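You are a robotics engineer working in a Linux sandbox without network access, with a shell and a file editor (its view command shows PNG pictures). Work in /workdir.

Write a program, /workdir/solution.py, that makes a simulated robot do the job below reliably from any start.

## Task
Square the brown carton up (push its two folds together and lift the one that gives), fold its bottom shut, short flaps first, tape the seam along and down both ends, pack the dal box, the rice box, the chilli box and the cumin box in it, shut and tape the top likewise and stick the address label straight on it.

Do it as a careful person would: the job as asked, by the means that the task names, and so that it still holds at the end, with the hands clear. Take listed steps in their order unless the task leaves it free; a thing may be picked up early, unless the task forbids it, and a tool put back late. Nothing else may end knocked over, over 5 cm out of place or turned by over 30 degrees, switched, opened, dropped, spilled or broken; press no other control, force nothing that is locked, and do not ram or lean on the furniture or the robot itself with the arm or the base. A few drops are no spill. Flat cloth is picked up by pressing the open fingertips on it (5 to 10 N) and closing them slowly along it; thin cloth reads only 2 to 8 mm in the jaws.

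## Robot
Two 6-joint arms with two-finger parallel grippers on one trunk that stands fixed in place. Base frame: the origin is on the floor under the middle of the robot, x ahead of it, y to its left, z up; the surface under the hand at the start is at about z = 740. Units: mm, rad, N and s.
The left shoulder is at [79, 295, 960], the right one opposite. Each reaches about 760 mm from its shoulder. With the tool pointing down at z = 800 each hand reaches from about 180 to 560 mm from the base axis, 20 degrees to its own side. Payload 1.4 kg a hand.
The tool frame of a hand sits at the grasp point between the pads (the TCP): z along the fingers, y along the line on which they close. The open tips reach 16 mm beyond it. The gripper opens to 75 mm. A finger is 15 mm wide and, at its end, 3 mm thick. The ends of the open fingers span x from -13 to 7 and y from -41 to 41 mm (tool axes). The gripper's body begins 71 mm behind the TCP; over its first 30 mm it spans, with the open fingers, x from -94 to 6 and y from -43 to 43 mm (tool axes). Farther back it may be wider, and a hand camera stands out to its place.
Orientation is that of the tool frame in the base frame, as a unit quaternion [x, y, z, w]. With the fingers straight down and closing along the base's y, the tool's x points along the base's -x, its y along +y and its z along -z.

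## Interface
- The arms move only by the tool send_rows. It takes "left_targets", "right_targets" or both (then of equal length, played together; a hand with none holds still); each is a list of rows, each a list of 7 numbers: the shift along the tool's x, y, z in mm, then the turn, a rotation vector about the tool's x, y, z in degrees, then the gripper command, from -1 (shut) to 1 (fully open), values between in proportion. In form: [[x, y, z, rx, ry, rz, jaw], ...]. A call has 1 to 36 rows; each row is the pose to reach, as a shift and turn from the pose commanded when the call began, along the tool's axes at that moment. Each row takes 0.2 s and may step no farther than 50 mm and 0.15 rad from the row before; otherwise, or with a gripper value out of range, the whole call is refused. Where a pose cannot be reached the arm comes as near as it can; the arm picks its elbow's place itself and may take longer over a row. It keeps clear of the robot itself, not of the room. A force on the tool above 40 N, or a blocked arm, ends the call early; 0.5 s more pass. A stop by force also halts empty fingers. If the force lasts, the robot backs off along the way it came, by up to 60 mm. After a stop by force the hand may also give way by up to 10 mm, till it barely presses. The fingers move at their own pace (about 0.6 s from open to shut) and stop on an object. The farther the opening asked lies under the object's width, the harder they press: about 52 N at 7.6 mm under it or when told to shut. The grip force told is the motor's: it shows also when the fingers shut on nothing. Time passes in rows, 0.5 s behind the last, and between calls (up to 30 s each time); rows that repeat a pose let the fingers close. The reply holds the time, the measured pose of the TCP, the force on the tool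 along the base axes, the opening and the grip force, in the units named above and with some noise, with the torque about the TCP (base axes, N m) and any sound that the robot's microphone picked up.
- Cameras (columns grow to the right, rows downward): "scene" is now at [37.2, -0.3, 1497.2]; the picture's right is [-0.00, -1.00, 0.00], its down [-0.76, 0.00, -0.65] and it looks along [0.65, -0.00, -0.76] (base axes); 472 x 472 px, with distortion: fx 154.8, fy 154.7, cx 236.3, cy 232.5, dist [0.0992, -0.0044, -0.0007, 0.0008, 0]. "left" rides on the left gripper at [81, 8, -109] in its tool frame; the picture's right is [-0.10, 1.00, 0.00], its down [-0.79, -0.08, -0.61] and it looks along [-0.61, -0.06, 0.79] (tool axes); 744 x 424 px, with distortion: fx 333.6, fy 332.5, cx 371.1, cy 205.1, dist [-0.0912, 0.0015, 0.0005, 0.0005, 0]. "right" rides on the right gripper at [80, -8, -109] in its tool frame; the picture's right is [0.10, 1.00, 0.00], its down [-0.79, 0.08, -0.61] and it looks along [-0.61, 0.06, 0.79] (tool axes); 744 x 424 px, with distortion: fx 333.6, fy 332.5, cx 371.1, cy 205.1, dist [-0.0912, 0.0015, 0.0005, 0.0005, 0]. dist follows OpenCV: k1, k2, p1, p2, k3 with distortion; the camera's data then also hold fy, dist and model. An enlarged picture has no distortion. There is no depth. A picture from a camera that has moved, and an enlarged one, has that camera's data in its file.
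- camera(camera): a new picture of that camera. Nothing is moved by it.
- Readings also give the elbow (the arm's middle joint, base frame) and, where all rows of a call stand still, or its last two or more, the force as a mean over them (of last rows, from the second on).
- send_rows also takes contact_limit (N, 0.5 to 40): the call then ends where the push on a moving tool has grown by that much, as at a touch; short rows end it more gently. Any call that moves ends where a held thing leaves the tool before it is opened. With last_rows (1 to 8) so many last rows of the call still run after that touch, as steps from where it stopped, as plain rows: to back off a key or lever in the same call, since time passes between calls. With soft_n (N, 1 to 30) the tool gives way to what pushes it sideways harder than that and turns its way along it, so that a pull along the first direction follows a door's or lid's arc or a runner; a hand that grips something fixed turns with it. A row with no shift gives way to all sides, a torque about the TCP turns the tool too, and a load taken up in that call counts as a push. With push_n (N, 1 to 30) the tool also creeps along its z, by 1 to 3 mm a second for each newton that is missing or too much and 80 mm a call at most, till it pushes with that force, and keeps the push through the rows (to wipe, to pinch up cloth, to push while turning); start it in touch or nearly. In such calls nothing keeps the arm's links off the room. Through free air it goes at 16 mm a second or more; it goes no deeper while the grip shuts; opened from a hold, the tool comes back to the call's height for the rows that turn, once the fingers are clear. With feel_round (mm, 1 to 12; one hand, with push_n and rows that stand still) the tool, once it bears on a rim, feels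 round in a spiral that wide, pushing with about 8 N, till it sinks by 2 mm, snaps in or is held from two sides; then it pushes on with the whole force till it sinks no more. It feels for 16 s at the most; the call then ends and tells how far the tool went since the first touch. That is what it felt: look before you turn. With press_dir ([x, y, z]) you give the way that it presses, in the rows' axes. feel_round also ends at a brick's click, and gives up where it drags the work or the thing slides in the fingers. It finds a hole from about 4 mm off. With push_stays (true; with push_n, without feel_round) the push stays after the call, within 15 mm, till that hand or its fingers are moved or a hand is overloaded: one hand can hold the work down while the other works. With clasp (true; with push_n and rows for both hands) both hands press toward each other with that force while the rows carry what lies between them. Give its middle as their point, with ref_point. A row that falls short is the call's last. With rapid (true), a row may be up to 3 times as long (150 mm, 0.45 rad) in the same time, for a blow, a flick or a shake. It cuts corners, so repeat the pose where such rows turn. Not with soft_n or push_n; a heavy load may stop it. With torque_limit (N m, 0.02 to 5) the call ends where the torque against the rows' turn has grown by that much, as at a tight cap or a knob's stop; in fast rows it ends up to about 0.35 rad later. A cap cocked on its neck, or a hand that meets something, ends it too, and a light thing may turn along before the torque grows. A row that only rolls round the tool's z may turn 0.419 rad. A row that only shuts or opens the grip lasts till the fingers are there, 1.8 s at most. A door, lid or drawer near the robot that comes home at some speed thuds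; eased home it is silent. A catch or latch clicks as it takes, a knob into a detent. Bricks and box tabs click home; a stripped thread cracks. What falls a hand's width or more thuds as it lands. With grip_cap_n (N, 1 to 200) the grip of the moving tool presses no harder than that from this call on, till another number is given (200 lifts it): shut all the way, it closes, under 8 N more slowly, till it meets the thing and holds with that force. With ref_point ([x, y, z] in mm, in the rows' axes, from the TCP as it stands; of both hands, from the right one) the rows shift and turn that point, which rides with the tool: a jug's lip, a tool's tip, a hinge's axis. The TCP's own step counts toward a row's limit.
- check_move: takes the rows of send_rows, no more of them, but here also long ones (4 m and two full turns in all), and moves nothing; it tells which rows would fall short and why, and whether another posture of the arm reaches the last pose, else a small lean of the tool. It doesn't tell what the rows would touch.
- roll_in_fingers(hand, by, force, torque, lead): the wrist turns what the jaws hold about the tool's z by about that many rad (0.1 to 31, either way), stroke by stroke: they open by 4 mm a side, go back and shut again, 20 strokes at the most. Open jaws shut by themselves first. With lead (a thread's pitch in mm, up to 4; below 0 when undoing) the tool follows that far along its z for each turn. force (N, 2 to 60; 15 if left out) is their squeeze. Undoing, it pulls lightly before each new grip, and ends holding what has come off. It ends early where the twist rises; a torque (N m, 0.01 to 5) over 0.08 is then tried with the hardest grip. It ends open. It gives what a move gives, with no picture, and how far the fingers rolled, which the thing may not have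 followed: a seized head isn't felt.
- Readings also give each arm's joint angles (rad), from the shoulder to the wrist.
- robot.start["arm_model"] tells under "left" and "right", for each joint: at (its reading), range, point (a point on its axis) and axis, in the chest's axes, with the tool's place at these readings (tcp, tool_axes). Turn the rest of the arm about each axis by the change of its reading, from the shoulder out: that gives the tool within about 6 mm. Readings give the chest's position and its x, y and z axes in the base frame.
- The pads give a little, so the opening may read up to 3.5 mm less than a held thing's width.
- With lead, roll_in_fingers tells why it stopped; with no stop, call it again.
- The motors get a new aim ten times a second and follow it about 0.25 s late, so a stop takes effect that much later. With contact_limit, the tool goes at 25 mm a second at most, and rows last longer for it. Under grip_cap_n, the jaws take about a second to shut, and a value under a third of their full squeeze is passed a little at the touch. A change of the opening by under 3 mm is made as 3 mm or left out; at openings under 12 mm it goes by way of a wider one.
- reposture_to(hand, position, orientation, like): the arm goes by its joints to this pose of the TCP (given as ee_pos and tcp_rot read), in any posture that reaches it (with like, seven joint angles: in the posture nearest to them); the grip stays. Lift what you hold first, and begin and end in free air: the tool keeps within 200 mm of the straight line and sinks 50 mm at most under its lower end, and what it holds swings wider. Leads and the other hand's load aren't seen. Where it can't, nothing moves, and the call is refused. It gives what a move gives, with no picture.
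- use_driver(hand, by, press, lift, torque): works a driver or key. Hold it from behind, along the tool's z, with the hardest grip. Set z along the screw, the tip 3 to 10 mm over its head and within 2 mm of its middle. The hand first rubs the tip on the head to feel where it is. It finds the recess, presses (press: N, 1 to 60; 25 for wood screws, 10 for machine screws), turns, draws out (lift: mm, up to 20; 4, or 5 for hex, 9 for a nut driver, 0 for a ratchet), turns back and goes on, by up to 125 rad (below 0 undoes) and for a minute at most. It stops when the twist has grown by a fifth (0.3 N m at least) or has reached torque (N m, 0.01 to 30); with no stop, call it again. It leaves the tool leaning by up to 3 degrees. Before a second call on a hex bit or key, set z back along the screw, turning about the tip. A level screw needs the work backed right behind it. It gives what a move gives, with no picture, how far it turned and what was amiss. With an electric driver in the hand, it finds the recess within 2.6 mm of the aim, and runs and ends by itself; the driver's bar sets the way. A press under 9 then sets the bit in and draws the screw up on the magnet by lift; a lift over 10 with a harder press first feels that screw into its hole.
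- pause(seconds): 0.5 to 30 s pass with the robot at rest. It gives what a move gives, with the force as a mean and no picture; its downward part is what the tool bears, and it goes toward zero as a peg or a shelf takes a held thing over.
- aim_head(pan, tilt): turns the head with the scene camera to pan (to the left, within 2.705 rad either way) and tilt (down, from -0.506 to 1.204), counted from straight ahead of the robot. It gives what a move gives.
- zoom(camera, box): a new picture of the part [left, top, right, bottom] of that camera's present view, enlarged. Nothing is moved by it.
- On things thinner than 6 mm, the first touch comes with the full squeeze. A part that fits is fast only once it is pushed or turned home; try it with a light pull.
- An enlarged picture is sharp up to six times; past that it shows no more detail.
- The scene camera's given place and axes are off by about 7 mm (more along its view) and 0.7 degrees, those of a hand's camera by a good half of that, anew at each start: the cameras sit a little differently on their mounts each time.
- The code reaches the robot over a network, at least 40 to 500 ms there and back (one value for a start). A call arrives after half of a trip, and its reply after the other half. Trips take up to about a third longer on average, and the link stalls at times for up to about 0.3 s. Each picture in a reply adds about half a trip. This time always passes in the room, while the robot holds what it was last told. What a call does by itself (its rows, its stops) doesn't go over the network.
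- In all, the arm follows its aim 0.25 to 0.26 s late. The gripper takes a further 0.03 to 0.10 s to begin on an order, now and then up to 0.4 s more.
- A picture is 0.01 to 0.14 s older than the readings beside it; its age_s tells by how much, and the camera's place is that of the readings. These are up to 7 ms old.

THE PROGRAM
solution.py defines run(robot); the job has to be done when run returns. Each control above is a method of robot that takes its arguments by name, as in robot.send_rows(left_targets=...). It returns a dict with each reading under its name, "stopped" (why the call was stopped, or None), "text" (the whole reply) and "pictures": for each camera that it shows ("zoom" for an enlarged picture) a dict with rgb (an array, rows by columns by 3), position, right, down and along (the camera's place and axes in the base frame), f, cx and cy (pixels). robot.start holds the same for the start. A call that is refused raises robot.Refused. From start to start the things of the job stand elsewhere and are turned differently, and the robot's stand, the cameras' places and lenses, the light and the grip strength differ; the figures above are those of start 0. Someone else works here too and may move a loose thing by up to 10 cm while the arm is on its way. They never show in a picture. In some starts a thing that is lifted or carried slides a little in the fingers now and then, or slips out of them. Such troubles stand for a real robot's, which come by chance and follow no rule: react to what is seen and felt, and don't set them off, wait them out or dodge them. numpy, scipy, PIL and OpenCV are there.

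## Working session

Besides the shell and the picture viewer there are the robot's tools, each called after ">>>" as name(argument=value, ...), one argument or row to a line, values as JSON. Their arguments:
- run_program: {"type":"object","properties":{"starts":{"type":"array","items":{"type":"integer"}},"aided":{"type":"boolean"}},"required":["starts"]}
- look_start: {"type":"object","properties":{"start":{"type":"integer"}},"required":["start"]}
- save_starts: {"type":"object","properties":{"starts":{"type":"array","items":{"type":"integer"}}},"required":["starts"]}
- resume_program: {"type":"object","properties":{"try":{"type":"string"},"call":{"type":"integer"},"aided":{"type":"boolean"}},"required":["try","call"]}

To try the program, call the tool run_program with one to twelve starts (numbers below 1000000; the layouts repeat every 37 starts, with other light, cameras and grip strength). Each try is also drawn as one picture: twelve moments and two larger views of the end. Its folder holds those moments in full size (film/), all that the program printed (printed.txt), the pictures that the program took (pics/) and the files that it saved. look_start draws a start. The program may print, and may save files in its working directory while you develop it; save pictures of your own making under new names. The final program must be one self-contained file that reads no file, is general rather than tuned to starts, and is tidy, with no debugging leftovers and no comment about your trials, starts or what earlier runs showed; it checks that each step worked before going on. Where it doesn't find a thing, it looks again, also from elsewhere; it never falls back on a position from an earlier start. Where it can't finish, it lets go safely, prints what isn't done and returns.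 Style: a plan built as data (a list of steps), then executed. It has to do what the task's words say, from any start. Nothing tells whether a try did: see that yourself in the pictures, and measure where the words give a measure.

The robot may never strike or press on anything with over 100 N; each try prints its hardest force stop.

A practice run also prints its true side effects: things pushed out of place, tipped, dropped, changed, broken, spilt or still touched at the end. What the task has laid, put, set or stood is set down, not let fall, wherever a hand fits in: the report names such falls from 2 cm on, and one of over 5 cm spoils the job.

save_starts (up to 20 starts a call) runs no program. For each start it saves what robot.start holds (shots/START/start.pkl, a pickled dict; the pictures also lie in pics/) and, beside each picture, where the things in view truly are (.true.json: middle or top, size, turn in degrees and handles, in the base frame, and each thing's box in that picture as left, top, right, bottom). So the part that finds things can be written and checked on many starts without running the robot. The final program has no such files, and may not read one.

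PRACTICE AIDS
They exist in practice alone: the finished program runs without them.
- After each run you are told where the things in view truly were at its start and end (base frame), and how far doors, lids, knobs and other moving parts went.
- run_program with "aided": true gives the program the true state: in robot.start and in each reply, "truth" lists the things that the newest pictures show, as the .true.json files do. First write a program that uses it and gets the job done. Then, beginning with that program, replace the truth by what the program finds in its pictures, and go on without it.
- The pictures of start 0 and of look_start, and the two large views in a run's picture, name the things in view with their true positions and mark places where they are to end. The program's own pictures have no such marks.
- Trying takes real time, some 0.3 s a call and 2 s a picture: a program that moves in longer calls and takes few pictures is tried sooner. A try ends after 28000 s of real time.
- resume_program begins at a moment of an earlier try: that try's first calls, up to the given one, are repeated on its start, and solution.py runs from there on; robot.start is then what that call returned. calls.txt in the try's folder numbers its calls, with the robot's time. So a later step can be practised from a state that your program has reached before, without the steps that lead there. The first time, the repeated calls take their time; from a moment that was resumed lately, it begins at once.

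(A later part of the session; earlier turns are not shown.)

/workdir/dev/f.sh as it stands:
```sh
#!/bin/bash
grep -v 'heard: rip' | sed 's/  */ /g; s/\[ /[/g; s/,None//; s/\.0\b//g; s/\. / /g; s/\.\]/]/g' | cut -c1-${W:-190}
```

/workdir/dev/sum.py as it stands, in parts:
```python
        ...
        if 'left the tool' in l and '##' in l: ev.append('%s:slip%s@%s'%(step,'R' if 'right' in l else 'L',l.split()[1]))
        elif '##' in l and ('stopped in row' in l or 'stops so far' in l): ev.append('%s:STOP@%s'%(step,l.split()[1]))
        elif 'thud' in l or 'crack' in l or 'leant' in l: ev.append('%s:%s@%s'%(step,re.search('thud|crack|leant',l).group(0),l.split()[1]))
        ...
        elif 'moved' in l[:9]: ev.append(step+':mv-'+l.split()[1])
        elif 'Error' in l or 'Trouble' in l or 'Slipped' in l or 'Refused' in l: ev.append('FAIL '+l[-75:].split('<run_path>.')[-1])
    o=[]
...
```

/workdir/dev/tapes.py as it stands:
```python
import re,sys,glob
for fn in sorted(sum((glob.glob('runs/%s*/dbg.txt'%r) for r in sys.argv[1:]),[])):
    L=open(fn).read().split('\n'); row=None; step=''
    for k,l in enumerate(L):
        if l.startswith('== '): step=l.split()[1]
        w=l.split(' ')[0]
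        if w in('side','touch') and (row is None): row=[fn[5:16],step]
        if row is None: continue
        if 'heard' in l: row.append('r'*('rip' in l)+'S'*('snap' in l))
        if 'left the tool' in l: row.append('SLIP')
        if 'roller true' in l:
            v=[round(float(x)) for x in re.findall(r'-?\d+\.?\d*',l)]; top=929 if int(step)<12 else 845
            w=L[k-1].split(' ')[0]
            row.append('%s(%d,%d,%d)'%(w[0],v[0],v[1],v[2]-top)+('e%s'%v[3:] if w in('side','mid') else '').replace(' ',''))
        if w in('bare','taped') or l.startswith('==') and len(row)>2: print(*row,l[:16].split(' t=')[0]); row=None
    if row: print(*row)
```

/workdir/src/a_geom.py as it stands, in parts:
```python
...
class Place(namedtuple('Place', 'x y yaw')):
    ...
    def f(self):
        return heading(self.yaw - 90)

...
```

>>> run_program(
  starts=[4,8,19,20,21,22,23,25,26,27],
  aided=true,
)

```text
start 4: the program ran to its end; ended at 1633 s after 642 calls; force stops 0; side effects: none; picture: runs/091_start4/film.png
truly, at the start (base frame, mm): brown carton middle [496.0, -58.0, 742.0], turned -101.0 degrees; dal box middle [520.0, 314.0, 773.0], turned 164.0 degrees; brown carton inside top [452.0, -50.0, 828.0], turned -101.0 degrees; rice box middle [281.0, 186.0, 773.0], turned -150.0 degrees; chilli box middle [656.0, 209.0, 770.0], turned -24.0 degrees; cumin box middle [503.0, 174.0, 770.0], turned -120.0 degrees; address label middle [665.0, -396.0, 815.0], turned -101.0 degrees; brown carton front bottom flap middle [404.0, -41.0, 742.0], turned to 0.0 degrees (shut 90.0, open 0.0); brown carton left bottom flap middle [414.0, -7.0, 749.0], turned to 0.0 degrees (shut 90.0, open 0.0); brown carton back bottom flap middle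 [373.0, -208.0, 752.0], turned to 0.0 degrees (shut 90.0, open 0.0); brown carton right bottom flap middle [370.0, -243.0, 745.0], turned to -0.0 degrees (shut 90.0, open 0.0); brown carton left wall middle [503.0, -24.0, 749.0], turned to 2.0 degrees (shut 90.0, open 0.0); brown carton back wall middle [465.0, -225.0, 752.0], turned to 178.0 degrees (shut 90.0, open 0.0); brown carton left top flap middle [591.0, -40.0, 749.0], turned to 0.0 degrees (shut 90.0, open 0.0); brown carton front top flap middle [588.0, -76.0, 742.0], turned to 0.0 degrees (shut 90.0, open 0.0); brown carton back top flap middle [557.0, -243.0, 752.0], turned to 0.0 degrees (shut 90.0, open 0.0)
truly, at the end (base frame, mm): cumin box middle [466.0, 87.0, 777.0], turned -91.0 degrees; address label middle [391.0, 27.0, 845.0], turned -2.0 degrees; red tape gun middle [393.0, -417.0, 769.0], turned 3.0 degrees
truly, parts that move: brown carton front bottom flap turns from 90 (shut) to 0 (open) degrees: 0 at the start, -0.7 to 90.4 on the way, 90 at the end; brown carton left bottom flap turns from 90 (shut) to 0 (open) degrees: 0 at the start, 0 to 151.6 on the way, 89.7 at the end; brown carton back bottom flap turns from 90 (shut) to 0 (open) degrees: 0 at the start, -0.6 to 90.4 on the way, 90 at the end; brown carton right bottom flap turns from 90 (shut) to 0 (open) degrees: -0 at the start, -0 to 151.8 on the way, 89.9 at the end; brown carton left wall turns from 90 (shut) to 0 (open) degrees: 2 at the start, 2 to 135 on the way, 88.8 at the end; brown carton back wall turns from 90 (shut) to 0 (open) degrees: 178 at the start, 45 to 178 on the way, 91.2 at the end; brown carton left top flap turns from 90 (shut) to 0 (open) degrees: 0 at the start, -1.4 to 110.6 on the way, 90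 at the end; brown carton front top flap turns from 90 (shut) to 0 (open) degrees: 0 at the start, -2.2 to 90.3 on the way, 90.2 at the end

start 8: the program ran to its end; ended at 1768 s after 709 calls; force stops 2, the hardest at 92 N; side effects: none; picture: runs/091_start8/film.png
truly, at the start (base frame, mm): dal box middle [301.0, 288.0, 773.0], turned 130.0 degrees; brown carton inside top [387.0, -68.0, 828.0], turned -110.0 degrees; rice box middle [463.0, 294.0, 773.0], turned 166.0 degrees; chilli box middle [427.0, 196.0, 770.0], turned -178.0 degrees; cumin box middle [611.0, 290.0, 770.0], turned 94.0 degrees; address label middle [668.0, -422.0, 815.0], turned -106.0 degrees; brown carton front bottom flap middle [340.0, -51.0, 742.0], turned to 0.0 degrees (shut 90.0, open 0.0); brown carton left bottom flap middle [356.0, -20.0, 749.0], turned to 0.0 degrees (shut 90.0, open 0.0); brown carton back bottom flap middle [283.0, -211.0, 752.0], turned to 0.0 degrees (shut 90.0, open 0.0); brown carton left wall middle [441.0, -50.0, 749.0], turned to 2.0 degrees (shut 90.0, open 0.0); brown carton back wall middle [372.0, -243.0, 752.0], turned to 178.0 degrees (shut 90.0, open 0.0); brown carton left top flap middle [525.0, -80.0, 749.0], turned to 0.0 degrees (shut 90.0, open 0.0); brown carton front top flap middle [517.0, -115.0, 742.0], turned to 0.0 degrees (shut 90.0, open 0.0); brown carton back top flap middle [460.0, -275.0, 752.0], turned to 0.0 degrees (shut 90.0, open 0.0)
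truly, at the end (base frame, mm): brown carton middle [335.0, 60.0, 792.0], turned 107.0 degrees; dal box middle [440.0, 140.0, 780.0], turned 107.0 degrees; brown carton inside top [418.0, 86.0, 748.0], turned 107.0 degrees; rice box middle [383.0, 111.0, 780.0], turned 109.0 degrees; chilli box middle [464.0, 35.0, 777.0], turned -75.0 degrees; cumin box middle [405.0, 7.0, 777.0], turned 106.0 degrees; address label middle [668.0, -422.0, 815.0], turned -106.0 degrees; red tape gun middle [350.0, -545.0, 769.0], turned -112.0 degrees
truly, parts that move: brown carton front bottom flap turns from 90 (shut) to 0 (open) degrees: 0 at the start, 0 to 90.3 on the way, 90 at the end; brown carton left bottom flap turns from 90 (shut) to 0 (open) degrees: 0 at the start, 0 to 150.4 on the way, 89.7 at the end; brown carton back bottom flap turns from 90 (shut) to 0 (open) degrees: 0 at the start, 0 to 90.4 on the way, 90 at the end; brown carton left wall turns from 90 (shut) to 0 (open) degrees: 2 at the start, 2 to 135 on the way, 87.7 at the end; brown carton back wall turns from 90 (shut) to 0 (open) degrees: 178 at the start, 45 to 178 on the way, 92.3 at the end; brown carton left top flap turns from 90 (shut) to 0 (open) degrees: 0 at the start, 0 to 110.8 on the way, 66.5 at the end; brown carton front top flap turns from 90 (shut) to 0 (open) degrees: 0 at the start, -6.7 to 2.8 on the way, -1.1 at the end; brown carton back top flap turns from 90 (shut) to 0 (open) degrees: 0 at the start, -6.4 to 2.5 on the way, -1.4 at the end

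start 19: the program ran to its end; ended at 1487 s after 644 calls; force stops 0; side effects: none; picture: runs/091_start19/film.png
truly, at the start (base frame, mm): brown carton middle [399.0, -44.0, 742.0], turned -89.0 degrees; dal box middle [542.0, 183.0, 773.0], turned 64.0 degrees; brown carton inside top [354.0, -44.0, 828.0], turned -89.0 degrees; rice box middle [439.0, 307.0, 773.0], turned -74.0 degrees; chilli box middle [420.0, 195.0, 770.0], turned 172.0 degrees; cumin box middle [598.0, 400.0, 770.0], turned 137.0 degrees; address label middle [761.0, -380.0, 815.0], turned -112.0 degrees; brown carton front bottom flap middle [305.0, -45.0, 742.0], turned to 0.0 degrees (shut 90.0, open 0.0); brown carton left bottom flap middle [309.0, -9.0, 749.0], turned to 0.0 degrees (shut 90.0, open 0.0); brown carton back bottom flap middle [307.0, -214.0, 752.0], turned to 0.0 degrees (shut 90.0, open 0.0); brown carton left wall middle [399.0, -9.0, 749.0], turned to 2.0 degrees (shut 90.0, open 0.0); brown carton back wall middle [400.0, -214.0, 752.0], turned to 178.0 degrees (shut 90.0, open 0.0); brown carton left top flap middle [489.0, -8.0, 749.0], turned to 0.0 degrees (shut 90.0, open 0.0); brown carton front top flap middle [493.0, -43.0, 742.0], turned to 0.0 degrees (shut 90.0, open 0.0); brown carton back top flap middle [494.0, -213.0, 752.0], turned to 0.0 degrees (shut 90.0, open 0.0)
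truly, at the end (base frame, mm): brown carton middle [528.0, 27.0, 792.0], turned -91.0 degrees; cumin box middle [473.0, 89.0, 777.0], turned -91.0 degrees; address label middle [403.0, 35.0, 845.0], turned 0.0 degrees; red tape gun middle [524.0, -411.0, 769.0], turned 21.0 degrees
truly, parts that move: brown carton front bottom flap turns from 90 (shut) to 0 (open) degrees: 0 at the start, -1.4 to 90.4 on the way, 90 at the end; brown carton left bottom flap turns from 90 (shut) to 0 (open) degrees: 0 at the start, 0 to 154.1 on the way, 89.7 at the end; brown carton back bottom flap turns from 90 (shut) to 0 (open) degrees: 0 at the start, -1.5 to 90.4 on the way, 90 at the end; brown carton left wall turns from 90 (shut) to 0 (open) degrees: 2 at the start, 2 to 135 on the way, 88.7 at the end; brown carton back wall turns from 90 (shut) to 0 (open) degrees: 178 at the start, 45 to 178 on the way, 91.3 at the end; brown carton left top flap turns from 90 (shut) to 0 (open) degrees: 0 at the start, -1.7 to 104.9 on the way, 89.9 at the end; brown carton front top flap turns from 90 (shut) to 0 (open) degrees: 0 at the start, -1.5 to 90.3 on the way, 90.2 at the end; brown carton back top flap turns from 90 (shut) to 0 (open) degrees: 0 at the start, -1.5 to 90.3 on the way, 90.2 at the end

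start 20: the program ran to its end; ended at 2062 s after 921 calls; force stops 1, the hardest at 40 N; side effects: none; picture: runs/091_start20/film.png
truly, at the start (base frame, mm): dal box middle [292.0, 272.0, 773.0], turned -93.0 degrees; brown carton inside top [385.0, 90.0, 828.0], turned -122.0 degrees; rice box middle [362.0, 409.0, 773.0], turned 165.0 degrees; chilli box middle [222.0, 157.0, 770.0], turned 97.0 degrees; cumin box middle [649.0, 224.0, 770.0], turned 166.0 degrees; address label middle [647.0, -373.0, 815.0], turned -84.0 degrees; brown carton left bottom flap middle [365.0, 144.0, 749.0], turned to 0.0 degrees (shut 90.0, open 0.0); brown carton back bottom flap middle [253.0, -28.0, 752.0], turned to 0.0 degrees (shut 90.0, open 0.0); brown carton front bottom flap middle [343.0, 116.0, 742.0], turned to 0.0 degrees (shut 90.0, open 0.0); brown carton back wall middle [332.0, -78.0, 752.0], turned to 178.0 degrees (shut 90.0, open 0.0); brown carton left wall middle [441.0, 96.0, 749.0], turned to 2.0 degrees (shut 90.0, open 0.0); brown carton back top flap middle [412.0, -127.0, 752.0], turned to 0.0 degrees (shut 90.0, open 0.0); brown carton left top flap middle [517.0, 48.0, 749.0], turned to 0.0 degrees (shut 90.0, open 0.0); brown carton front top flap middle [502.0, 17.0, 742.0], turned to 0.0 degrees (shut 90.0, open 0.0)
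truly, at the end (base frame, mm): brown carton middle [364.0, 33.0, 793.0], turned 97.0 degrees; dal box middle [497.0, 102.0, 780.0], turned 97.0 degrees; rice box middle [430.0, 103.0, 780.0], turned 99.0 degrees; chilli box middle [222.0, 157.0, 770.0], turned 97.0 degrees; cumin box middle [502.0, 461.0, 770.0], turned 173.0 degrees; address label middle [647.0, -373.0, 815.0], turned -84.0 degrees; red tape gun middle [410.0, -449.0, 769.0], turned 37.0 degrees
truly, parts that move: brown carton left bottom flap turns from 90 (shut) to 0 (open) degrees: 0 at the start, 0 to 153.8 on the way, 89.7 at the end; brown carton back bottom flap turns from 90 (shut) to 0 (open) degrees: 0 at the start, -1.5 to 90.6 on the way, 89.9 at the end; brown carton front bottom flap turns from 90 (shut) to 0 (open) degrees: 0 at the start, -2.3 to 90.6 on the way, 89.9 at the end; brown carton back wall turns from 90 (shut) to 0 (open) degrees: 178 at the start, 45 to 178 on the way, 90 at the end; brown carton left wall turns from 90 (shut) to 0 (open) degrees: 2 at the start, 2 to 135 on the way, 90 at the end; brown carton back top flap turns from 90 (shut) to 0 (open) degrees: 0 at the start, -19.7 to 3.7 on the way, -8 at the end; brown carton left top flap turns from 90 (shut) to 0 (open) degrees: 0 at the start, -0.5 to 2.3 on the way, 1.5 at the end; brown carton front top flap turns from 90 (shut) to 0 (open) degrees: 0 at the start, -1.8 to 49.5 on the way, 16.7 at the end

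start 21: the program ran to its end; ended at 2181 s after 850 calls; force stops 3, the hardest at 44 N; side effects: none; picture: runs/091_start21/film.png
truly, at the start (base frame, mm): brown carton middle [379.0, -53.0, 742.0], turned -73.0 degrees; dal box middle [441.0, 184.0, 773.0], turned 80.0 degrees; brown carton inside top [336.0, -66.0, 828.0], turned -73.0 degrees; rice box middle [329.0, 320.0, 773.0], turned -81.0 degrees; chilli box middle [588.0, 160.0, 770.0], turned 129.0 degrees; cumin box middle [651.0, 277.0, 770.0], turned -158.0 degrees; address label middle [688.0, -366.0, 815.0], turned -92.0 degrees; brown carton front bottom flap middle [289.0, -80.0, 742.0], turned to 0.0 degrees (shut 90.0, open 0.0); brown carton left bottom flap middle [283.0, -45.0, 749.0], turned to 0.0 degrees (shut 90.0, open 0.0); brown carton left wall middle [369.0, -19.0, 749.0], turned to 2.0 degrees (shut 90.0, open 0.0); brown carton back bottom flap middle [338.0, -243.0, 752.0], turned to 0.0 degrees (shut 90.0, open 0.0); brown carton back wall middle [427.0, -216.0, 752.0], turned to 178.0 degrees (shut 90.0, open 0.0); brown carton left top flap middle [455.0, 6.0, 749.0], turned to 0.0 degrees (shut 90.0, open 0.0); brown carton front top flap middle [469.0, -26.0, 742.0], turned to 0.0 degrees (shut 90.0, open 0.0); brown carton back top flap middle [517.0, -189.0, 752.0], turned to 0.0 degrees (shut 90.0, open 0.0)
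truly, at the end (base frame, mm): brown carton middle [411.0, 71.0, 792.0], turned 63.0 degrees; dal box middle [551.0, 55.0, 780.0], turned 57.0 degrees; rice box middle [500.0, 86.0, 780.0], turned -122.0 degrees; chilli box middle [509.0, -60.0, 777.0], turned 58.0 degrees; cumin box middle [442.0, -23.0, 777.0], turned 64.0 degrees; address label middle [688.0, -366.0, 815.0], turned -92.0 degrees; red tape gun middle [343.0, -559.0, 769.0], turned -119.0 degrees
truly, parts that move: brown carton front bottom flap turns from 90 (shut) to 0 (open) degrees: 0 at the start, -1.4 to 90.4 on the way, 90 at the end; brown carton left bottom flap turns from 90 (shut) to 0 (open) degrees: 0 at the start, 0 to 153.9 on the way, 89.7 at the end; brown carton left wall turns from 90 (shut) to 0 (open) degrees: 2 at the start, 2 to 135 on the way, 89.9 at the end; brown carton back bottom flap turns from 90 (shut) to 0 (open) degrees: 0 at the start, -1.4 to 90.6 on the way, 90 at the end; brown carton back wall turns from 90 (shut) to 0 (open) degrees: 178 at the start, 45 to 178 on the way, 90.1 at the end; brown carton left top flap turns from 90 (shut) to 0 (open) degrees: 0 at the start, -4 to 108.8 on the way, 65.1 at the end; brown carton front top flap turns from 90 (shut) to 0 (open) degrees: 0 at the start, -21.5 to 47.8 on the way, 5.4 at the end; brown carton back top flap turns from 90 (shut) to 0 (open) degrees: 0 at the start, -9 to 5.4 on the way, 1.2 at the end

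start 22: the program ran to its end; ended at 1538 s after 705 calls; force stops 0; side effects: none; picture: runs/091_start22/film.png
truly, at the start (base frame, mm): brown carton middle [361.0, 1.0, 742.0], turned -60.0 degrees; dal box middle [431.0, 297.0, 773.0], turned -60.0 degrees; brown carton inside top [322.0, -21.0, 828.0], turned -60.0 degrees; rice box middle [271.0, 366.0, 773.0], turned -9.0 degrees; chilli box middle [532.0, 103.0, 770.0], turned -115.0 degrees; cumin box middle [583.0, 305.0, 770.0], turned -32.0 degrees; address label middle [628.0, -364.0, 815.0], turned -110.0 degrees; brown carton left bottom flap middle [266.0, -13.0, 749.0], turned to 0.0 degrees (shut 90.0, open 0.0); brown carton front bottom flap middle [280.0, -46.0, 742.0], turned to 0.0 degrees (shut 90.0, open 0.0); brown carton left wall middle [344.0, 31.0, 749.0], turned to 2.0 degrees (shut 90.0, open 0.0); brown carton left top flap middle [422.0, 76.0, 749.0], turned to 0.0 degrees (shut 90.0, open 0.0); brown carton back bottom flap middle [364.0, -193.0, 752.0], turned to 0.0 degrees (shut 90.0, open 0.0); brown carton front top flap middle [443.0, 47.0, 742.0], turned to 0.0 degrees (shut 90.0, open 0.0); brown carton back wall middle [446.0, -147.0, 752.0], turned to 178.0 degrees (shut 90.0, open 0.0); brown carton back top flap middle [527.0, -100.0, 752.0], turned to 0.0 degrees (shut 90.0, open 0.0)
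truly, at the end (base frame, mm): cumin box middle [467.0, 118.0, 777.0], turned 94.0 degrees; address label middle [397.0, 40.0, 845.0], turned 2.0 degrees; red tape gun middle [397.0, -500.0, 769.0], turned 6.0 degrees
truly, parts that move: brown carton left bottom flap turns from 90 (shut) to 0 (open) degrees: 0 at the start, 0 to 150.2 on the way, 89.7 at the end; brown carton front bottom flap turns from 90 (shut) to 0 (open) degrees: 0 at the start, -1.5 to 90.4 on the way, 90 at the end; brown carton left wall turns from 90 (shut) to 0 (open) degrees: 2 at the start, 2 to 135 on the way, 88.8 at the end; brown carton left top flap turns from 90 (shut) to 0 (open) degrees: 0 at the start, -1.6 to 101.9 on the way, 89.9 at the end; brown carton back bottom flap turns from 90 (shut) to 0 (open) degrees: 0 at the start, -1.5 to 90.4 on the way, 90 at the end; brown carton front top flap turns from 90 (shut) to 0 (open) degrees: 0 at the start, -1.5 to 90.3 on the way, 90.2 at the end; brown carton back wall turns from 90 (shut) to 0 (open) degrees: 178 at the start, 45 to 178 on the way, 91.2 at the end; brown carton back top flap turns from 90 (shut) to 0 (open) degrees: 0 at the start, -5.9 to 90.3 on the way, 90.2 at the end

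start 23: the program ran to its end; ended at 2027 s after 970 calls; force stops 0; side effects: kit dal broken; picture: runs/091_start23/film.png
truly, at the start (base frame, mm): brown carton middle [343.0, -65.0, 742.0], turned -84.0 degrees; dal box middle [634.0, 53.0, 773.0], turned -44.0 degrees; brown carton inside top [299.0, -70.0, 828.0], turned -84.0 degrees; rice box middle [358.0, 160.0, 773.0], turned -99.0 degrees; chilli box middle [465.0, 150.0, 770.0], turned -63.0 degrees; cumin box middle [657.0, 227.0, 770.0], turned -11.0 degrees; address label middle [642.0, -473.0, 815.0], turned -90.0 degrees; brown carton back wall middle [362.0, -234.0, 752.0], turned to 178.0 degrees (shut 90.0, open 0.0); brown carton back bottom flap middle [269.0, -244.0, 752.0], turned to 0.0 degrees (shut 90.0, open 0.0); brown carton back top flap middle [455.0, -223.0, 752.0], turned to 0.0 degrees (shut 90.0, open 0.0); brown carton front bottom flap middle [250.0, -75.0, 742.0], turned to 0.0 degrees (shut 90.0, open 0.0); brown carton left wall middle [339.0, -30.0, 749.0], turned to 2.0 degrees (shut 90.0, open 0.0); brown carton front top flap middle [437.0, -54.0, 742.0], turned to 0.0 degrees (shut 90.0, open 0.0); brown carton left bottom flap middle [250.0, -40.0, 749.0], turned to 0.0 degrees (shut 90.0, open 0.0); brown carton left top flap middle [429.0, -20.0, 749.0], turned to 0.0 degrees (shut 90.0, open 0.0); red tape gun middle [439.0, -510.0, 769.0], turned -6.0 degrees
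truly, at the end (base frame, mm): brown carton middle [563.0, -19.0, 876.0], turned 86.0 degrees; dal box middle [369.0, 276.0, 773.0], turned 25.0 degrees; brown carton inside top [476.0, -14.0, 921.0], turned 86.0 degrees; rice box middle [459.0, 384.0, 773.0], turned -1.0 degrees; chilli box middle [583.0, 359.0, 770.0], turned -1.0 degrees; cumin box middle [657.0, 227.0, 770.0], turned -11.0 degrees; address label middle [642.0, -473.0, 815.0], turned -90.0 degrees; red tape gun middle [333.0, -571.0, 769.0], turned -113.0 degrees
truly, parts that move: brown carton back wall turns from 90 (shut) to 0 (open) degrees: 178 at the start, 45 to 178 on the way, 90.6 at the end; brown carton back bottom flap turns from 90 (shut) to 0 (open) degrees: 0 at the start, -1.5 to 90.6 on the way, 90.5 at the end; brown carton back top flap turns from 90 (shut) to 0 (open) degrees: 0 at the start, -5.9 to 3 on the way, 1.7 at the end; brown carton front bottom flap turns from 90 (shut) to 0 (open) degrees: 0 at the start, -1.5 to 90.7 on the way, 90.7 at the end; brown carton left wall turns from 90 (shut) to 0 (open) degrees: 2 at the start, 2 to 135 on the way, 89.4 at the end; brown carton front top flap turns from 90 (shut) to 0 (open) degrees: 0 at the start, -0.7 to 17.7 on the way, 6.2 at the end; brown carton left bottom flap turns from 90 (shut) to 0 (open) degrees: 0 at the start, 0 to 151 on the way, 97.1 at the end; brown carton left top flap turns from 90 (shut) to 0 (open) degrees: 0 at the start, -1.3 to 0 on the way, -0.1 at the end

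start 25: the program ran to its end; ended at 2716 s after 1110 calls; force stops 0; side effects: none; picture: runs/091_start25/film.png
truly, at the start (base frame, mm): brown carton middle [438.0, -41.0, 742.0], turned -81.0 degrees; dal box middle [375.0, 174.0, 773.0], turned -19.0 degrees; brown carton inside top [394.0, -48.0, 828.0], turned -81.0 degrees; rice box middle [448.0, 335.0, 773.0], turned 40.0 degrees; chilli box middle [571.0, 164.0, 770.0], turned 79.0 degrees; cumin box middle [575.0, 357.0, 770.0], turned -51.0 degrees; address label middle [759.0, -388.0, 815.0], turned -89.0 degrees; brown carton left bottom flap middle [344.0, -20.0, 749.0], turned to 0.0 degrees (shut 90.0, open 0.0); brown carton front bottom flap middle [346.0, -56.0, 742.0], turned to 0.0 degrees (shut 90.0, open 0.0); brown carton left wall middle [433.0, -6.0, 749.0], turned to 2.0 degrees (shut 90.0, open 0.0); brown carton back bottom flap middle [373.0, -223.0, 752.0], turned to 0.0 degrees (shut 90.0, open 0.0); brown carton back wall middle [465.0, -208.0, 752.0], turned to 178.0 degrees (shut 90.0, open 0.0); brown carton left top flap middle [521.0, 9.0, 749.0], turned to 0.0 degrees (shut 90.0, open 0.0); brown carton front top flap middle [531.0, -26.0, 742.0], turned to 0.0 degrees (shut 90.0, open 0.0); brown carton back top flap middle [558.0, -193.0, 752.0], turned to 0.0 degrees (shut 90.0, open 0.0)
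truly, at the end (base frame, mm): brown carton middle [519.0, 25.0, 792.0], turned -92.0 degrees; chilli box middle [393.0, 103.0, 777.0], turned -91.0 degrees; cumin box middle [462.0, 99.0, 777.0], turned -91.0 degrees; address label middle [868.0, -390.0, 815.0], turned -87.0 degrees; red tape gun middle [383.0, -513.0, 769.0], turned -103.0 degrees
truly, parts that move: brown carton left bottom flap turns from 90 (shut) to 0 (open) degrees: 0 at the start, 0 to 151.8 on the way, 89.7 at the end; brown carton front bottom flap turns from 90 (shut) to 0 (open) degrees: 0 at the start, -0.9 to 90.4 on the way, 90 at the end; brown carton left wall turns from 90 (shut) to 0 (open) degrees: 2 at the start, 2 to 135 on the way, 88.8 at the end; brown carton back bottom flap turns from 90 (shut) to 0 (open) degrees: 0 at the start, -0.2 to 90.4 on the way, 90 at the end; brown carton back wall turns from 90 (shut) to 0 (open) degrees: 178 at the start, 45 to 178 on the way, 91.2 at the end; brown carton left top flap turns from 90 (shut) to 0 (open) degrees: 0 at the start, -1.5 to 110.7 on the way, 90 at the end; brown carton front top flap turns from 90 (shut) to 0 (open) degrees: 0 at the start, -5.3 to 90.3 on the way, 90.2 at the end; brown carton back top flap turns from 90 (shut) to 0 (open) degrees: 0 at the start, -7.9 to 90.3 on the way, 90.2 at the end

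start 26: the program ran to its end; ended at 1838 s after 917 calls; force stops 0; side effects: none; picture: runs/091_start26/film.png
truly, at the start (base frame, mm): brown carton middle [352.0, 103.0, 742.0], turned -82.0 degrees; dal box middle [282.0, 501.0, 773.0], turned -117.0 degrees; brown carton inside top [308.0, 96.0, 828.0], turned -82.0 degrees; rice box middle [425.0, 438.0, 773.0], turned 58.0 degrees; chilli box middle [336.0, 292.0, 770.0], turned -137.0 degrees; cumin box middle [556.0, 479.0, 770.0], turned 89.0 degrees; address label middle [601.0, -256.0, 815.0], turned -82.0 degrees; brown carton front bottom flap middle [259.0, 90.0, 742.0], turned to 0.0 degrees (shut 90.0, open 0.0); brown carton left bottom flap middle [258.0, 125.0, 749.0], turned to 0.0 degrees (shut 90.0, open 0.0); brown carton back bottom flap middle [283.0, -79.0, 752.0], turned to 0.0 degrees (shut 90.0, open 0.0); brown carton left wall middle [347.0, 137.0, 749.0], turned to 2.0 degrees (shut 90.0, open 0.0); brown carton back wall middle [376.0, -66.0, 752.0], turned to 178.0 degrees (shut 90.0, open 0.0); brown carton front top flap middle [445.0, 115.0, 742.0], turned to 0.0 degrees (shut 90.0, open 0.0); brown carton left top flap middle [436.0, 150.0, 749.0], turned to 0.0 degrees (shut 90.0, open 0.0); brown carton back top flap middle [469.0, -53.0, 752.0], turned to 0.0 degrees (shut 90.0, open 0.0); red tape gun middle [375.0, -252.0, 769.0], turned 8.0 degrees
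truly, at the end (base frame, mm): brown carton middle [322.0, 58.0, 792.0], turned 91.0 degrees; dal box middle [423.0, 116.0, 780.0], turned 88.0 degrees; rice box middle [454.0, 425.0, 773.0], turned -4.0 degrees; chilli box middle [567.0, 388.0, 770.0], turned 125.0 degrees; cumin box middle [561.0, 482.0, 770.0], turned 93.0 degrees; address label middle [601.0, -256.0, 815.0], turned -82.0 degrees; red tape gun middle [339.0, -463.0, 769.0], turned 32.0 degrees; brown carton right top flap middle [406.0, 185.0, 882.0], turned to -0.4 degrees (shut 90.0, open 0.0)
truly, parts that move: brown carton front bottom flap turns from 90 (shut) to 0 (open) degrees: 0 at the start, 0 to 90.3 on the way, 90 at the end; brown carton left bottom flap turns from 90 (shut) to 0 (open) degrees: 0 at the start, 0 to 149.4 on the way, 89.9 at the end; brown carton back bottom flap turns from 90 (shut) to 0 (open) degrees: 0 at the start, 0 to 90.3 on the way, 90 at the end; brown carton left wall turns from 90 (shut) to 0 (open) degrees: 2 at the start, 2 to 135 on the way, 87.9 at the end; brown carton back wall turns from 90 (shut) to 0 (open) degrees: 178 at the start, 45 to 178 on the way, 92.1 at the end; brown carton front top flap turns from 90 (shut) to 0 (open) degrees: 0 at the start, -4.4 to 6.1 on the way, 0.6 at the end; brown carton left top flap turns from 90 (shut) to 0 (open) degrees: 0 at the start, 0 to 7 on the way, 1.3 at the end; brown carton back top flap turns from 90 (shut) to 0 (open) degrees: 0 at the start, -1.1 to 6.7 on the way, 1.3 at the end

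start 27: the program ran to its end; ended at 1500 s after 702 calls; force stops 1, the hardest at 40 N; side effects: none; picture: runs/091_start27/film.png
truly, at the start (base frame, mm): dal box middle [276.0, 278.0, 773.0], turned 88.0 degrees; brown carton inside top [319.0, 38.0, 828.0], turned -87.0 degrees; rice box middle [368.0, 357.0, 773.0], turned -91.0 degrees; chilli box middle [516.0, 218.0, 770.0], turned -178.0 degrees; cumin box middle [622.0, 404.0, 770.0], turned 176.0 degrees; address label middle [634.0, -313.0, 815.0], turned -101.0 degrees; brown carton front bottom flap middle [270.0, 35.0, 742.0], turned to 0.0 degrees (shut 90.0, open 0.0); brown carton left bottom flap middle [272.0, 71.0, 749.0], turned to 0.0 degrees (shut 90.0, open 0.0); brown carton back bottom flap middle [280.0, -134.0, 752.0], turned to 0.0 degrees (shut 90.0, open 0.0); brown carton left wall middle [362.0, 76.0, 749.0], turned to 2.0 degrees (shut 90.0, open 0.0); brown carton back wall middle [374.0, -129.0, 752.0], turned to 178.0 degrees (shut 90.0, open 0.0); brown carton front top flap middle [457.0, 47.0, 742.0], turned to 0.0 degrees (shut 90.0, open 0.0); brown carton left top flap middle [451.0, 81.0, 749.0], turned to 0.0 degrees (shut 90.0, open 0.0); brown carton back top flap middle [468.0, -123.0, 752.0], turned to 0.0 degrees (shut 90.0, open 0.0); red tape gun middle [392.0, -369.0, 769.0], turned 17.0 degrees
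truly, at the end (base frame, mm): cumin box middle [447.0, 107.0, 777.0], turned -86.0 degrees; address label middle [373.0, 43.0, 846.0], turned 3.0 degrees; red tape gun middle [403.0, -372.0, 769.0], turned 16.0 degrees
truly, parts that move: brown carton front bottom flap turns from 90 (shut) to 0 (open) degrees: 0 at the start, 0 to 90.4 on the way, 90 at the end; brown carton left bottom flap turns from 90 (shut) to 0 (open) degrees: 0 at the start, 0 to 149.8 on the way, 89.7 at the end; brown carton back bottom flap turns from 90 (shut) to 0 (open) degrees: 0 at the start, 0 to 90.4 on the way, 90 at the end; brown carton left wall turns from 90 (shut) to 0 (open) degrees: 2 at the start, 2 to 135 on the way, 90.3 at the end; brown carton back wall turns from 90 (shut) to 0 (open) degrees: 178 at the start, 45 to 178 on the way, 89.7 at the end; brown carton front top flap turns from 90 (shut) to 0 (open) degrees: 0 at the start, -5.6 to 90.3 on the way, 90.2 at the end; brown carton left top flap turns from 90 (shut) to 0 (open) degrees: 0 at the start, -0.8 to 101.9 on the way, 89.9 at the end; brown carton back top flap turns from 90 (shut) to 0 (open) degrees: 0 at the start, -5.8 to 90.3 on the way, 90.2 at the end
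```

```bash
cd /workdir; python3 dev/sum.py 091 520
```

```text
4 -> END 1:sync 5:?carton 8:mv-carton 13:leant@848 13:leant@850 20:mv-carton
8 -> 17 0:?cumin 2:mv-cartonx3 4:?cartonx3 4:shear-15 5:?carton 8:mv-carton 9:mv-cartonx4 10:reach 12:mv-cartonx8 12:STOP@1079 FAIL left hand): the arm was blocked; the commanded pose is now the measured onex2 12:reach 12:STOP@1081 12:STOP@1083 12:STOP@1084 12:STOP@1090 12:STOP@1091 12:STOP@1093 12:STOP@1094 12:STOP@1100 12:STOP@1107 12:STOP@1108 12:STOP@1110 12:STOP@1112 12:STOP@1114 12:STOP@1115 12:STOP@1120 12:STOP@1126 12:STOP@1127 12:STOP@1129 12:STOP@1131 12:STOP@1133 12:STOP@1134 12:STOP@1138 12:STOP@1145 12:STOP@11
19 -> END 1:?dal 4:?carton 7:?carton 8:mv-cartonx2 14:leant@854 14:leant@855
20 -> 15 0:?dal 1:?cumin 1:?rice 1:?dal 2:syncx2 2:?carton 4:?cartonx3 5:?carton 7:?carton 10:reachx4 10:?cartonx7 10:mv-carton 10:bare [-110 110]x3 10:sync 12:mv-carton 13:?dal 14:?ricex6 14:STOP@1401 FAIL adings are from after the stop); the commanded pose is now the measured one 14:STOP@1403 14:STOP@1408 14:STOP@1409 14:STOP@1411 14:STOP@1412 14:STOP@1416 14:sync 14:STOP@1424 14:STOP@1426 14:STOP@1429 14:STOP@1432 14:STOP@1437 14:STOP@1439 14:STOP@1442 14:STOP@1443 14:STOP@1446 14:STOP@1447 14:STOP@1450 14:STOP@1451 14:S
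21 -> 19 3:?tapex2 4:?carton 4:shear-9 5:?carton 7:?cartonx10 7:?tapex10 7:bare [-110 110]x4 7:srch 7:mv-carton 8:?cartonx2 10:?tapex2 13:?dal 14:?rice 15:?chilli 16:?cumin 17:span243 19:mv-cartonx5 19:STOP@1918 FAIL adings are from after the stop); the commanded pose is now the measured onex3 19:STOP@1920 19:STOP@1922 19:STOP@1923 19:STOP@1929 19:syncx6 19:STOP@1932 19:STOP@1933 19:STOP@1934 19:STOP@1940 19:STOP@1951 19:STOP@1952 19:STOP@1956 19:STOP@1959 19:STOP@1960 19:STOP@1962 19:STOP@1964 19:STOP@1967 19:STOP@1968 19:
22 -> END 3:?tape 4:?carton 5:?carton 7:?carton 25:?tapex6 25:mv-tapex2 FAIL >> Trouble: could not put the tape gun in its place
23 -> 13 4:?cartonx2 4:shear-11 5:?carton 8:mv-carton 12:leant@720 12:syncx2 13:crack@944 FAIL >> Trouble: the dal box is not in the cartonx3 13:crack@1163
25 -> 24 4:?cartonx2 4:shear-14 4:shear-8 5:?carton 8:mv-carton 13:?dalx2 14:?ricex6 14:mv-ricex2 14:slipL@1099 15:mv-chilli 22:STOP@1742 FAIL ight hand): the arm was blocked; the commanded pose is now the measured onex2 22:STOP@1743 22:STOP@1745 22:STOP@1746 22:STOP@1748 22:STOP@1749 22:STOP@1750 22:syncx4 22:STOP@1754 22:STOP@1756 22:STOP@1757 22:STOP@1762 22:STOP@1774 22:STOP@1780 22:mv-tapex2 22:STOP@1787 22:STOP@1790 22:STOP@1793 22:STOP@1795 22:STOP@1797 22:STOP@1799 22:STOP@1802 22:STOP@1805 22:STOP@1807 22:STOP@1809
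26 -> 14 2:?carton 7:?cartonx2 13:leant@708 13:leant@710 13:leant@713 14:mv-carton FAIL >> Trouble: the rice box is not in the cartonx3
27 -> END 1:srch 1:?dal 1:mv-dal 7:?cartonx2 7:slipR@346 7:bare [-110 110] 7:mv-tapex2 7:sync 13:slipL@773 13:?dalx2 13:mv-dal 13:STOP@800 FAIL adings are from after the stop); the commanded pose is now the measured one 13:STOP@801 13:STOP@802 13:STOP@803 13:STOP@807 13:STOP@813 13:STOP@815 13:STOP@818 13:STOP@821 13:STOP@826 13:STOP@829 13:STOP@831 13:STOP@834 13:STOP@836 13:STOP@838 13:STOP@845 13:STOP@846 14:STOP@854 14:STOP@856 14:STOP@859 14:STOP@862 14:STOP@866 14:STOP@868 14:STOP@871 14:STOP@873 14:STOP@874 14:STOP@87
```

```bash
cd /workdir && grep -h "##" runs/091_start8/dbg.txt | sed -n '60,61p' | cut -c1-100; sed -i "s/('stopped in row' in l or 'stops so far' in l)/'stopped in row' in l/; s/ev.append('FAIL '+l\[-75:\].split('<run_path>.')\[-1\])/ev.append(step+':T:'+re.sub('.*Trouble: |a move ended early: |stopped in row . |;.*','',l)[:45])/" dev/sum.py; echo 'grep -v "heard: rip\|stops so far\|heard: snap" | sed "s/  */ /g; s/\[ /[/g; s/,None//; s/\.0\b//g; s/\. / /g; s/\.\]/]/g" | cut -c1-${W:-190}' > dev/f.sh; sed -i '1i #!/bin/bash' dev/f.sh; cat > dev/st.sh <<'E'
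#!/bin/bash
# st.sh run_start step : log of one step
awk -v s=$2 '/^== [0-9]/{on=($2==s)} on' /workdir/runs/$1/dbg.txt | /workdir/dev/f.sh
E
chmod +x dev/st.sh; W=175 dev/st.sh 091_start8 9 | head; W=175 dev/st.sh 091_start8 12 | head -24
```

```text
  ## 1196 stops so far: 2
  ## 1197 stops so far: 2
== 9 hold the flaps of the bottom down call 316 t=749
 moved carton [419 25 91] [374 22 93]
lag [0 1 -1] t=760 l tip[413 146 905] e[1 12 -7] F[-1 4 0] g0 | r tip[423 -96 907] e[6 -12 -6] F[-1 -4 0] g0 i:([367,17,921],97) lw:87.8 rbf:93.5
 moved carton [419 25 91] [370 19 96]
lag [1 2 -2] t=780 l tip[423 145 905] e[2 12 -7] F[0 4 0] g0 | r tip[413 -98 907] e[5 -13 -7] F[-1 -3 0] g0 i:([370,17,921],95) lw:87.7 rbf:93.5
 moved carton [419 25 86] [375 21 93]
lag [-0 2 -2] t=800 l tip[440 143 905] e[6 13 -5] F[-1 3 0] g0 | r tip[398 -98 904] e[3 -14 -11] F[0 -4 0] g0 i:([382,22,921],87) lw:87.7 rbf:93.5
 moved carton [419 25 78] [386 24 86]
held t=821 l tip[388 82 926] e[46 -35 80] F[-1 1 20] g70 i:([383,22,921],87) rbf:93.5
== 12 turn the carton over call 421 t=986
lag [1 -1 0] t=998 l tip[415 148 855] e[2 15 -6] F[-1 4 0] g0 | r tip[421 -94 855] e[3 -11 -7] F[-1 -4 0] g0 i:([376,21,921],94) lw:87.7 rbf:93.4
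 moved carton [419 25 91] [378 23 93]
lag [1 1 -1] t=1017 l tip[417 146 855] e[1 12 -6] F[0 4 0] g0 | r tip[419 -97 856] e[4 -14 -7] F[-2 -4 0] g0 i:([374,17,921],95) lw:87.7 rbf:93.4
 moved carton [419 25 89] [376 19 95]
lag [-1 2 -2] t=1036 l tip[429 145 854] e[2 13 -6] F[0 4 1] g0 | r tip[409 -98 855] e[4 -15 -9] F[-1 -5 0] g0 i:([378,18,921],92) lw:87.7 rbf:93.4
lag [-0 -0 1] t=1038 l tip[435 146 855] e[5 13 -5] F[0 3 0] g0 | r tip[402 -95 852] e[1 -15 -12] F[1 -6 0] g0 i:([384,23,921],88) lw:87.7 rbf:93.4
 moved carton [419 25 83] [387 25 88]
 ## 1059 right hand out of reach, approached as far as the arm can: row 14 (row 14: the arm would meet the robot's body; short by 4 mm and 0.017 rad)
clasped t=1059 l tip[392 155 855] e[19 28 -6] F[0 1 1] g0 | r tip[353 -118 783] e[50 -26 63] F[-4 -6 10] g50 i:([384,23,921],89) lw:87.7 rbf:93.4
 ## 1065 right hand out of reach, approached as far as the arm can: row 23 (row 23: joint 5, 6 at its end (1 is at the shoulder); short by 10 mm and 0.035 rad)
rolled t=1074 l tip[427 161 902] e[17 29 -6] F[0 0 1] g0 | r tip[413 -117 955] e[-2 -37 45] F[1 0 1] g50 i:([384,23,921],89) lw:87.7 rbf:93.4
down t=1078 l tip[427 165 803] e[17 33 -5] F[-2 0 1] g0 | r tip[428 -115 857] e[14 -35 47] F[0 0 0] g50 i:([384,23,921],89) lw:87.7 rbf:93.4
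>> Trouble: a move ended early: stopped in row 6 (left hand): the arm was blocked; the commanded pose is now the measured one
 !! reach right 2 3 [423 -188 887] [-9 45 105 25 1 3] -0.7 ['run:1905', 'work:1751', 'back_off:1021']
lag [1 -0 0] t=1112 l tip[416 147 857] e[3 13 -5] F[-1 4 0] g0 | r tip[419 -96 859] e[1 -13 -4] F[-1 -4 0] g0 i:([379,20,921],92) lw:87.7 rbf:93.4
 moved carton [419 25 91] [382 23 91]
lag [1 0 -0] t=1131 l tip[416 146 856] e[2 13 -6] F[-1 3 0] g0 | r tip[419 -97 859] e[2 -14 -4] F[-1 -4 0] g0 i:([378,19,921],94) lw:87.7 rbf:93.4
 moved carton [419 25 91] [380 21 93]
lag [1 1 -1] t=1150 l tip[419 145 856] e[2 12 -5] F[-2 4 1] g0 | r tip[417 -98 859] e[3 -14 -4] F[-1 -5 0] g0 i:([377,17,921],94) lw:87.7 rbf:93.4
 moved carton [419 25 88] [379 19 94]
clasped t=1170 l tip[294 172 741] e[29 40 39] F[1 1 1] g0 | r tip[389 -115 867] e[18 -29 5] F[-1 1 -2] g50 i:([377,17,921],94) lw:87.7
rolled t=1183 l tip[357 180 857] e[-55 47 -49] F[-1 0 0] g0 | r tip[419 -115 892] e[3 -34 -17] F[-1 2 0] g50 i:([377,18,921],95) lw:87.7 rbf:93.4
>> Trouble: a move ended early: stopped in row 11 (left hand): the arm was blocked; the commanded pose is now the measured one
```

```bash
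cd /workdir && grep -h "== spot" runs/091*/dbg.txt | dev/f.sh | cut -c4-60 | tr '\n' ' '; echo; W=150 dev/st.sh 091_start8 8 | head; python3 dev/sum.py 091 420 | sed -n '4,5p;8p;10p'; W=170 dev/st.sh 091_start20 10 | head -12; python3 dev/tapes.py 091_start20 091_start21 | cut -c1-200
```

```text
spot [449 27 91] flat [449 52 76] park [380 -460 -107] spot [446 54 95] flat [444 79 95] park [360 -500 38] spot [449 27 91] flat [449 52 91] park [360 -500 -124] spot [448 41 93] flat [447 66 93] park [360 -500 -124] spot [449 -27 83] flat [452 -2 83] park [340 -520 -110] spot [449 27 91] flat [449 52 91] park [380 -460 -107] spot [407 49 95] flat [404 74 95] park [300 -500 32] spot [428 39 93] flat [427 64 93] park [340 -520 34] spot [449 27 91] flat [448 72 91] park [360 -500 -124] spot [419 25 91] flat [419 50 91] park [360 -500 -114] 
== 8 turn the carton round call 291 t=689
lag [-1 0 1] t=706 l tip[336 110 911] e[-8 7 -14] F[0 2 -1] g0 | r tip[502 -60 907] e[18 -14 2] F[0 -3 0] g0 i:([400,7,921],-43) lw:87.8 rbf:93.8
lag [0 -1 2] t=721 l tip[361 86 911] e[-8 8 -14] F[-1 3 0] g0 | r tip[476 -35 907] e[16 -12 1] F[1 -3 0] g0 i:([368,-28,921],43) rbf:93.7
lag [1 1 0] t=722 l tip[359 82 911] e[-8 8 -14] F[-1 2 0] g0 | r tip[478 -34 906] e[16 -13 1] F[0 -3 0] g0 i:([370,-32,921],46) rbf:93.7
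 moved carton [419 25 225] [376 -32 226]
lag [-1 1 1] t=740 l tip[418 147 905] e[5 12 -7] F[1 3 0] g0 | r tip[420 -97 907] e[4 -12 -6] F[0 -4 0] g0 i:([372,20,921],93) lw:87.8 rbf:93.5
20 -> 15 0:?dal 1:?cumin 1:?rice 1:?dal 2:syncx2 2:?carton 4:?cartonx3 5:?carton 7:?carton 10:reachx4 10:?cartonx7 10:mv-carton 10:bare [-110 110]x3 10:sync 12:mv-carton 13:?dal 14:?ricex6 14:STOP@1401 14:T:(left hand): the force on the tool passed its 14:sync 15:?chillix15 15:syncx15 15:T:could not take the chilli boxx3
21 -> 19 3:?tapex2 4:?carton 4:shear-9 5:?carton 7:?cartonx10 7:?tapex10 7:bare [-110 110]x4 7:srch 7:mv-carton 8:?cartonx2 10:?tapex2 13:?dal 14:?rice 15:?chilli 16:?cumin 17:span243 19:mv-cartonx5 19:STOP@1918 19:T:stopped in row 17 (left hand): the force on tx2 19:syncx6 19:STOP@2038 19:T:stopped in row 18 (left hand): the force on t 19:STOP@2158
25 -> 24 4:?cartonx2 4:shear-14 4:shear-8 5:?carton 8:mv-carton 13:?dalx2 14:?ricex6 14:mv-ricex2 14:slipL@1099 15:mv-chilli 22:STOP@1742 22:T:(right hand): the arm was blockedx2 22:syncx4 22:mv-tapex2 22:?tape 22:reach 22:STOP@1994 24:T:could not take the labelx3 24:srchx23 24:?labelx5 24:mv-label
27 -> END 1:srch 1:?dal 1:mv-dal 7:?cartonx2 7:slipR@346 7:bare [-110 110] 7:mv-tapex2 7:sync 13:slipL@773 13:?dalx2 13:mv-dal 13:STOP@800 13:T:(left hand): the force on the tool passed its 13:leant@834 19:STOP@1145 19:sync 19:mv-tape 20:mv-carton
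== 10 tape the other end and half of the bottom call 256 t=563
touch t=594 l tip[428 107 933] e[49 -31 92] F[2 1 23] g70 | r tip[461 -16 1154] e[1 0 -4] F[0 0 0] g22 i:([433,51,921],92) lbf:94.4 rbf:93.8
 roller true [-46 45] 944 err [41 -2 -10]
side t=607 l tip[424 106 929] e[45 -33 88] F[0 -1 21] g70 | r tip[347 -44 1124] e[-1 -13 47] F[-5 -5 12] g22 i:([464,52,917],92) lbf:94.4 rbf:93.7 btf:-18.5
 roller true [-24 -114] 927 err [2 -6 -8]
feel t=620 l tip[420 101 930] e[42 -32 87] F[1 -1 21] g70 | r tip[489 -97 1076] e[3 -22 -61] F[0 -4 -6] g22 i:([465,51,918],94) lbf:94.3 rbf:93.6 btf:-16.8
 roller true [-136 -79] 877 err [-68 -14 2]
wall t=624 l tip[420 100 930] e[42 -32 87] F[0 -1 20] g70 | r tip[486 -89 1078] e[7 -34 -74] F[0 -7 -5] g22 i:([465,51,918],94) lbf:94.3 rbf:93.6 btf:-16.6
 roller true [-137 -82] 878 err [-68 -24 0]
wall t=630 l tip[420 100 930] e[42 -32 87] F[0 0 21] g70 | r tip[478 -54 1141] e[2 0 -36] F[0 -1 -4] g22 i:([465,53,918],94) lbf:94.3 rbf:93.6 btf:-17.1
 roller true [-59 -70] 941 err [-63 -21 -8]
wall t=638 l tip[420 100 930] e[42 -32 87] F[1 0 20] g70 | r tip[475 -90 1078] e[8 -35 -74] F[1 -6 -7] g22 i:([465,54,918],94) lbf:94.2 rbf:93.6 btf:-17.5
091_start20 7 t(-47,18,12) s(-34,-117,-29)e[1,-4,-12] r f(-137,-7,-30) r w(-136,-2,-59) r r w(-137,-8,-3) r t(-117,-4,12) r m(11,3,12)e[1,-8,-11] S taped
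091_start20 10 t(-46,45,15) s(-24,-114,-2)e[2,-6,-8] f(-136,-79,-52) w(-137,-82,-51) w(-59,-70,12) w(-136,-89,-53) w(-61,-84,12) w(-137,-64,-54) w(-62,-52,10) t(-136,-84,-39) m(-140,-82,-31)e[-54,-11,
091_start20 10 t(-46,-2,10) s(-25,-117,-28)e[24,-2,-11] r f(-138,-5,-34) r w(-137,-17,-60) w(-137,-19,-9) rS t(-116,-16,11) r r m(11,-1,10)e[27,-6,-11] S bare [-110  110]
091_start20 10 t(-45,3,9) S s(-38,-122,-30)e[6,-2,-14] r f(-139,0,-36) r w(-136,-7,-60) S w(-64,-21,9) t(-111,-17,9) m(14,-17,9)e[11,-6,-12] bare [-110  110]
091_start20 10 t(-42,-16,9) s(-22,-120,-29)e[14,-4,-12] r f(-137,-11,-45) w(-138,-6,-67) w(-136,-20,-11) w(-136,-30,-65) w(-136,-38,-18) S w(-137,-3,-67) r r w(-136,-12,-14) r S r t(-114,-7,9) r r m(1
091_start21 7 t(-52,37,11) s(-29,-120,-30)e[-36,-5,8] r f(-139,3,-30) r w(-140,7,-60) r w(-130,12,6) r t(-116,2,11) r r m(21,-1,11)e[-35,-6,11] S bare [-110  110]
091_start21 7 t(-50,39,11) s(-31,-118,-29)e[-34,-6,9] r f(-139,8,-28) r w(-139,6,-56) r r w(-70,13,20) S r r r t(-96,4,11) r m(16,-1,11)e[-35,-7,12] S bare [-110  110]
091_start21 7 t(-46,37,11) s(-26,-119,-29)e[-32,-4,7] r f(-138,6,-29) r w(-140,8,-56) r w(-137,6,-2) r t(-108,5,11) r r m(25,1,11)e[-31,-6,10] S bare [-110  110]
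091_start21 7 t(-50,38,11) s(-32,-119,-29)e[-35,-5,7] r f(-138,7,-29) r w(-139,5,-58) r r w(-67,9,21) S r t(-115,3,11) r m(18,1,12)e[-33,-6,10] S bare [-110  110]
091_start21 7 t(-53,33,11) s(-31,-120,-29)e[-35,-4,4] r f(-139,5,-30) r w(-138,10,-55) r w(-137,4,-6) r r t(-103,4,11) r m(13,1,11)e[-33,-8,7] S taped
091_start21 10 t(-49,9,14) S s(-30,-119,-29)e[-5,-6,6] r f(-135,8,-31) r w(-134,7,-56) r w(-137,7,-5) r t(-108,-3,12) r r m(27,-4,12)e[1,-7,8] S taped
```

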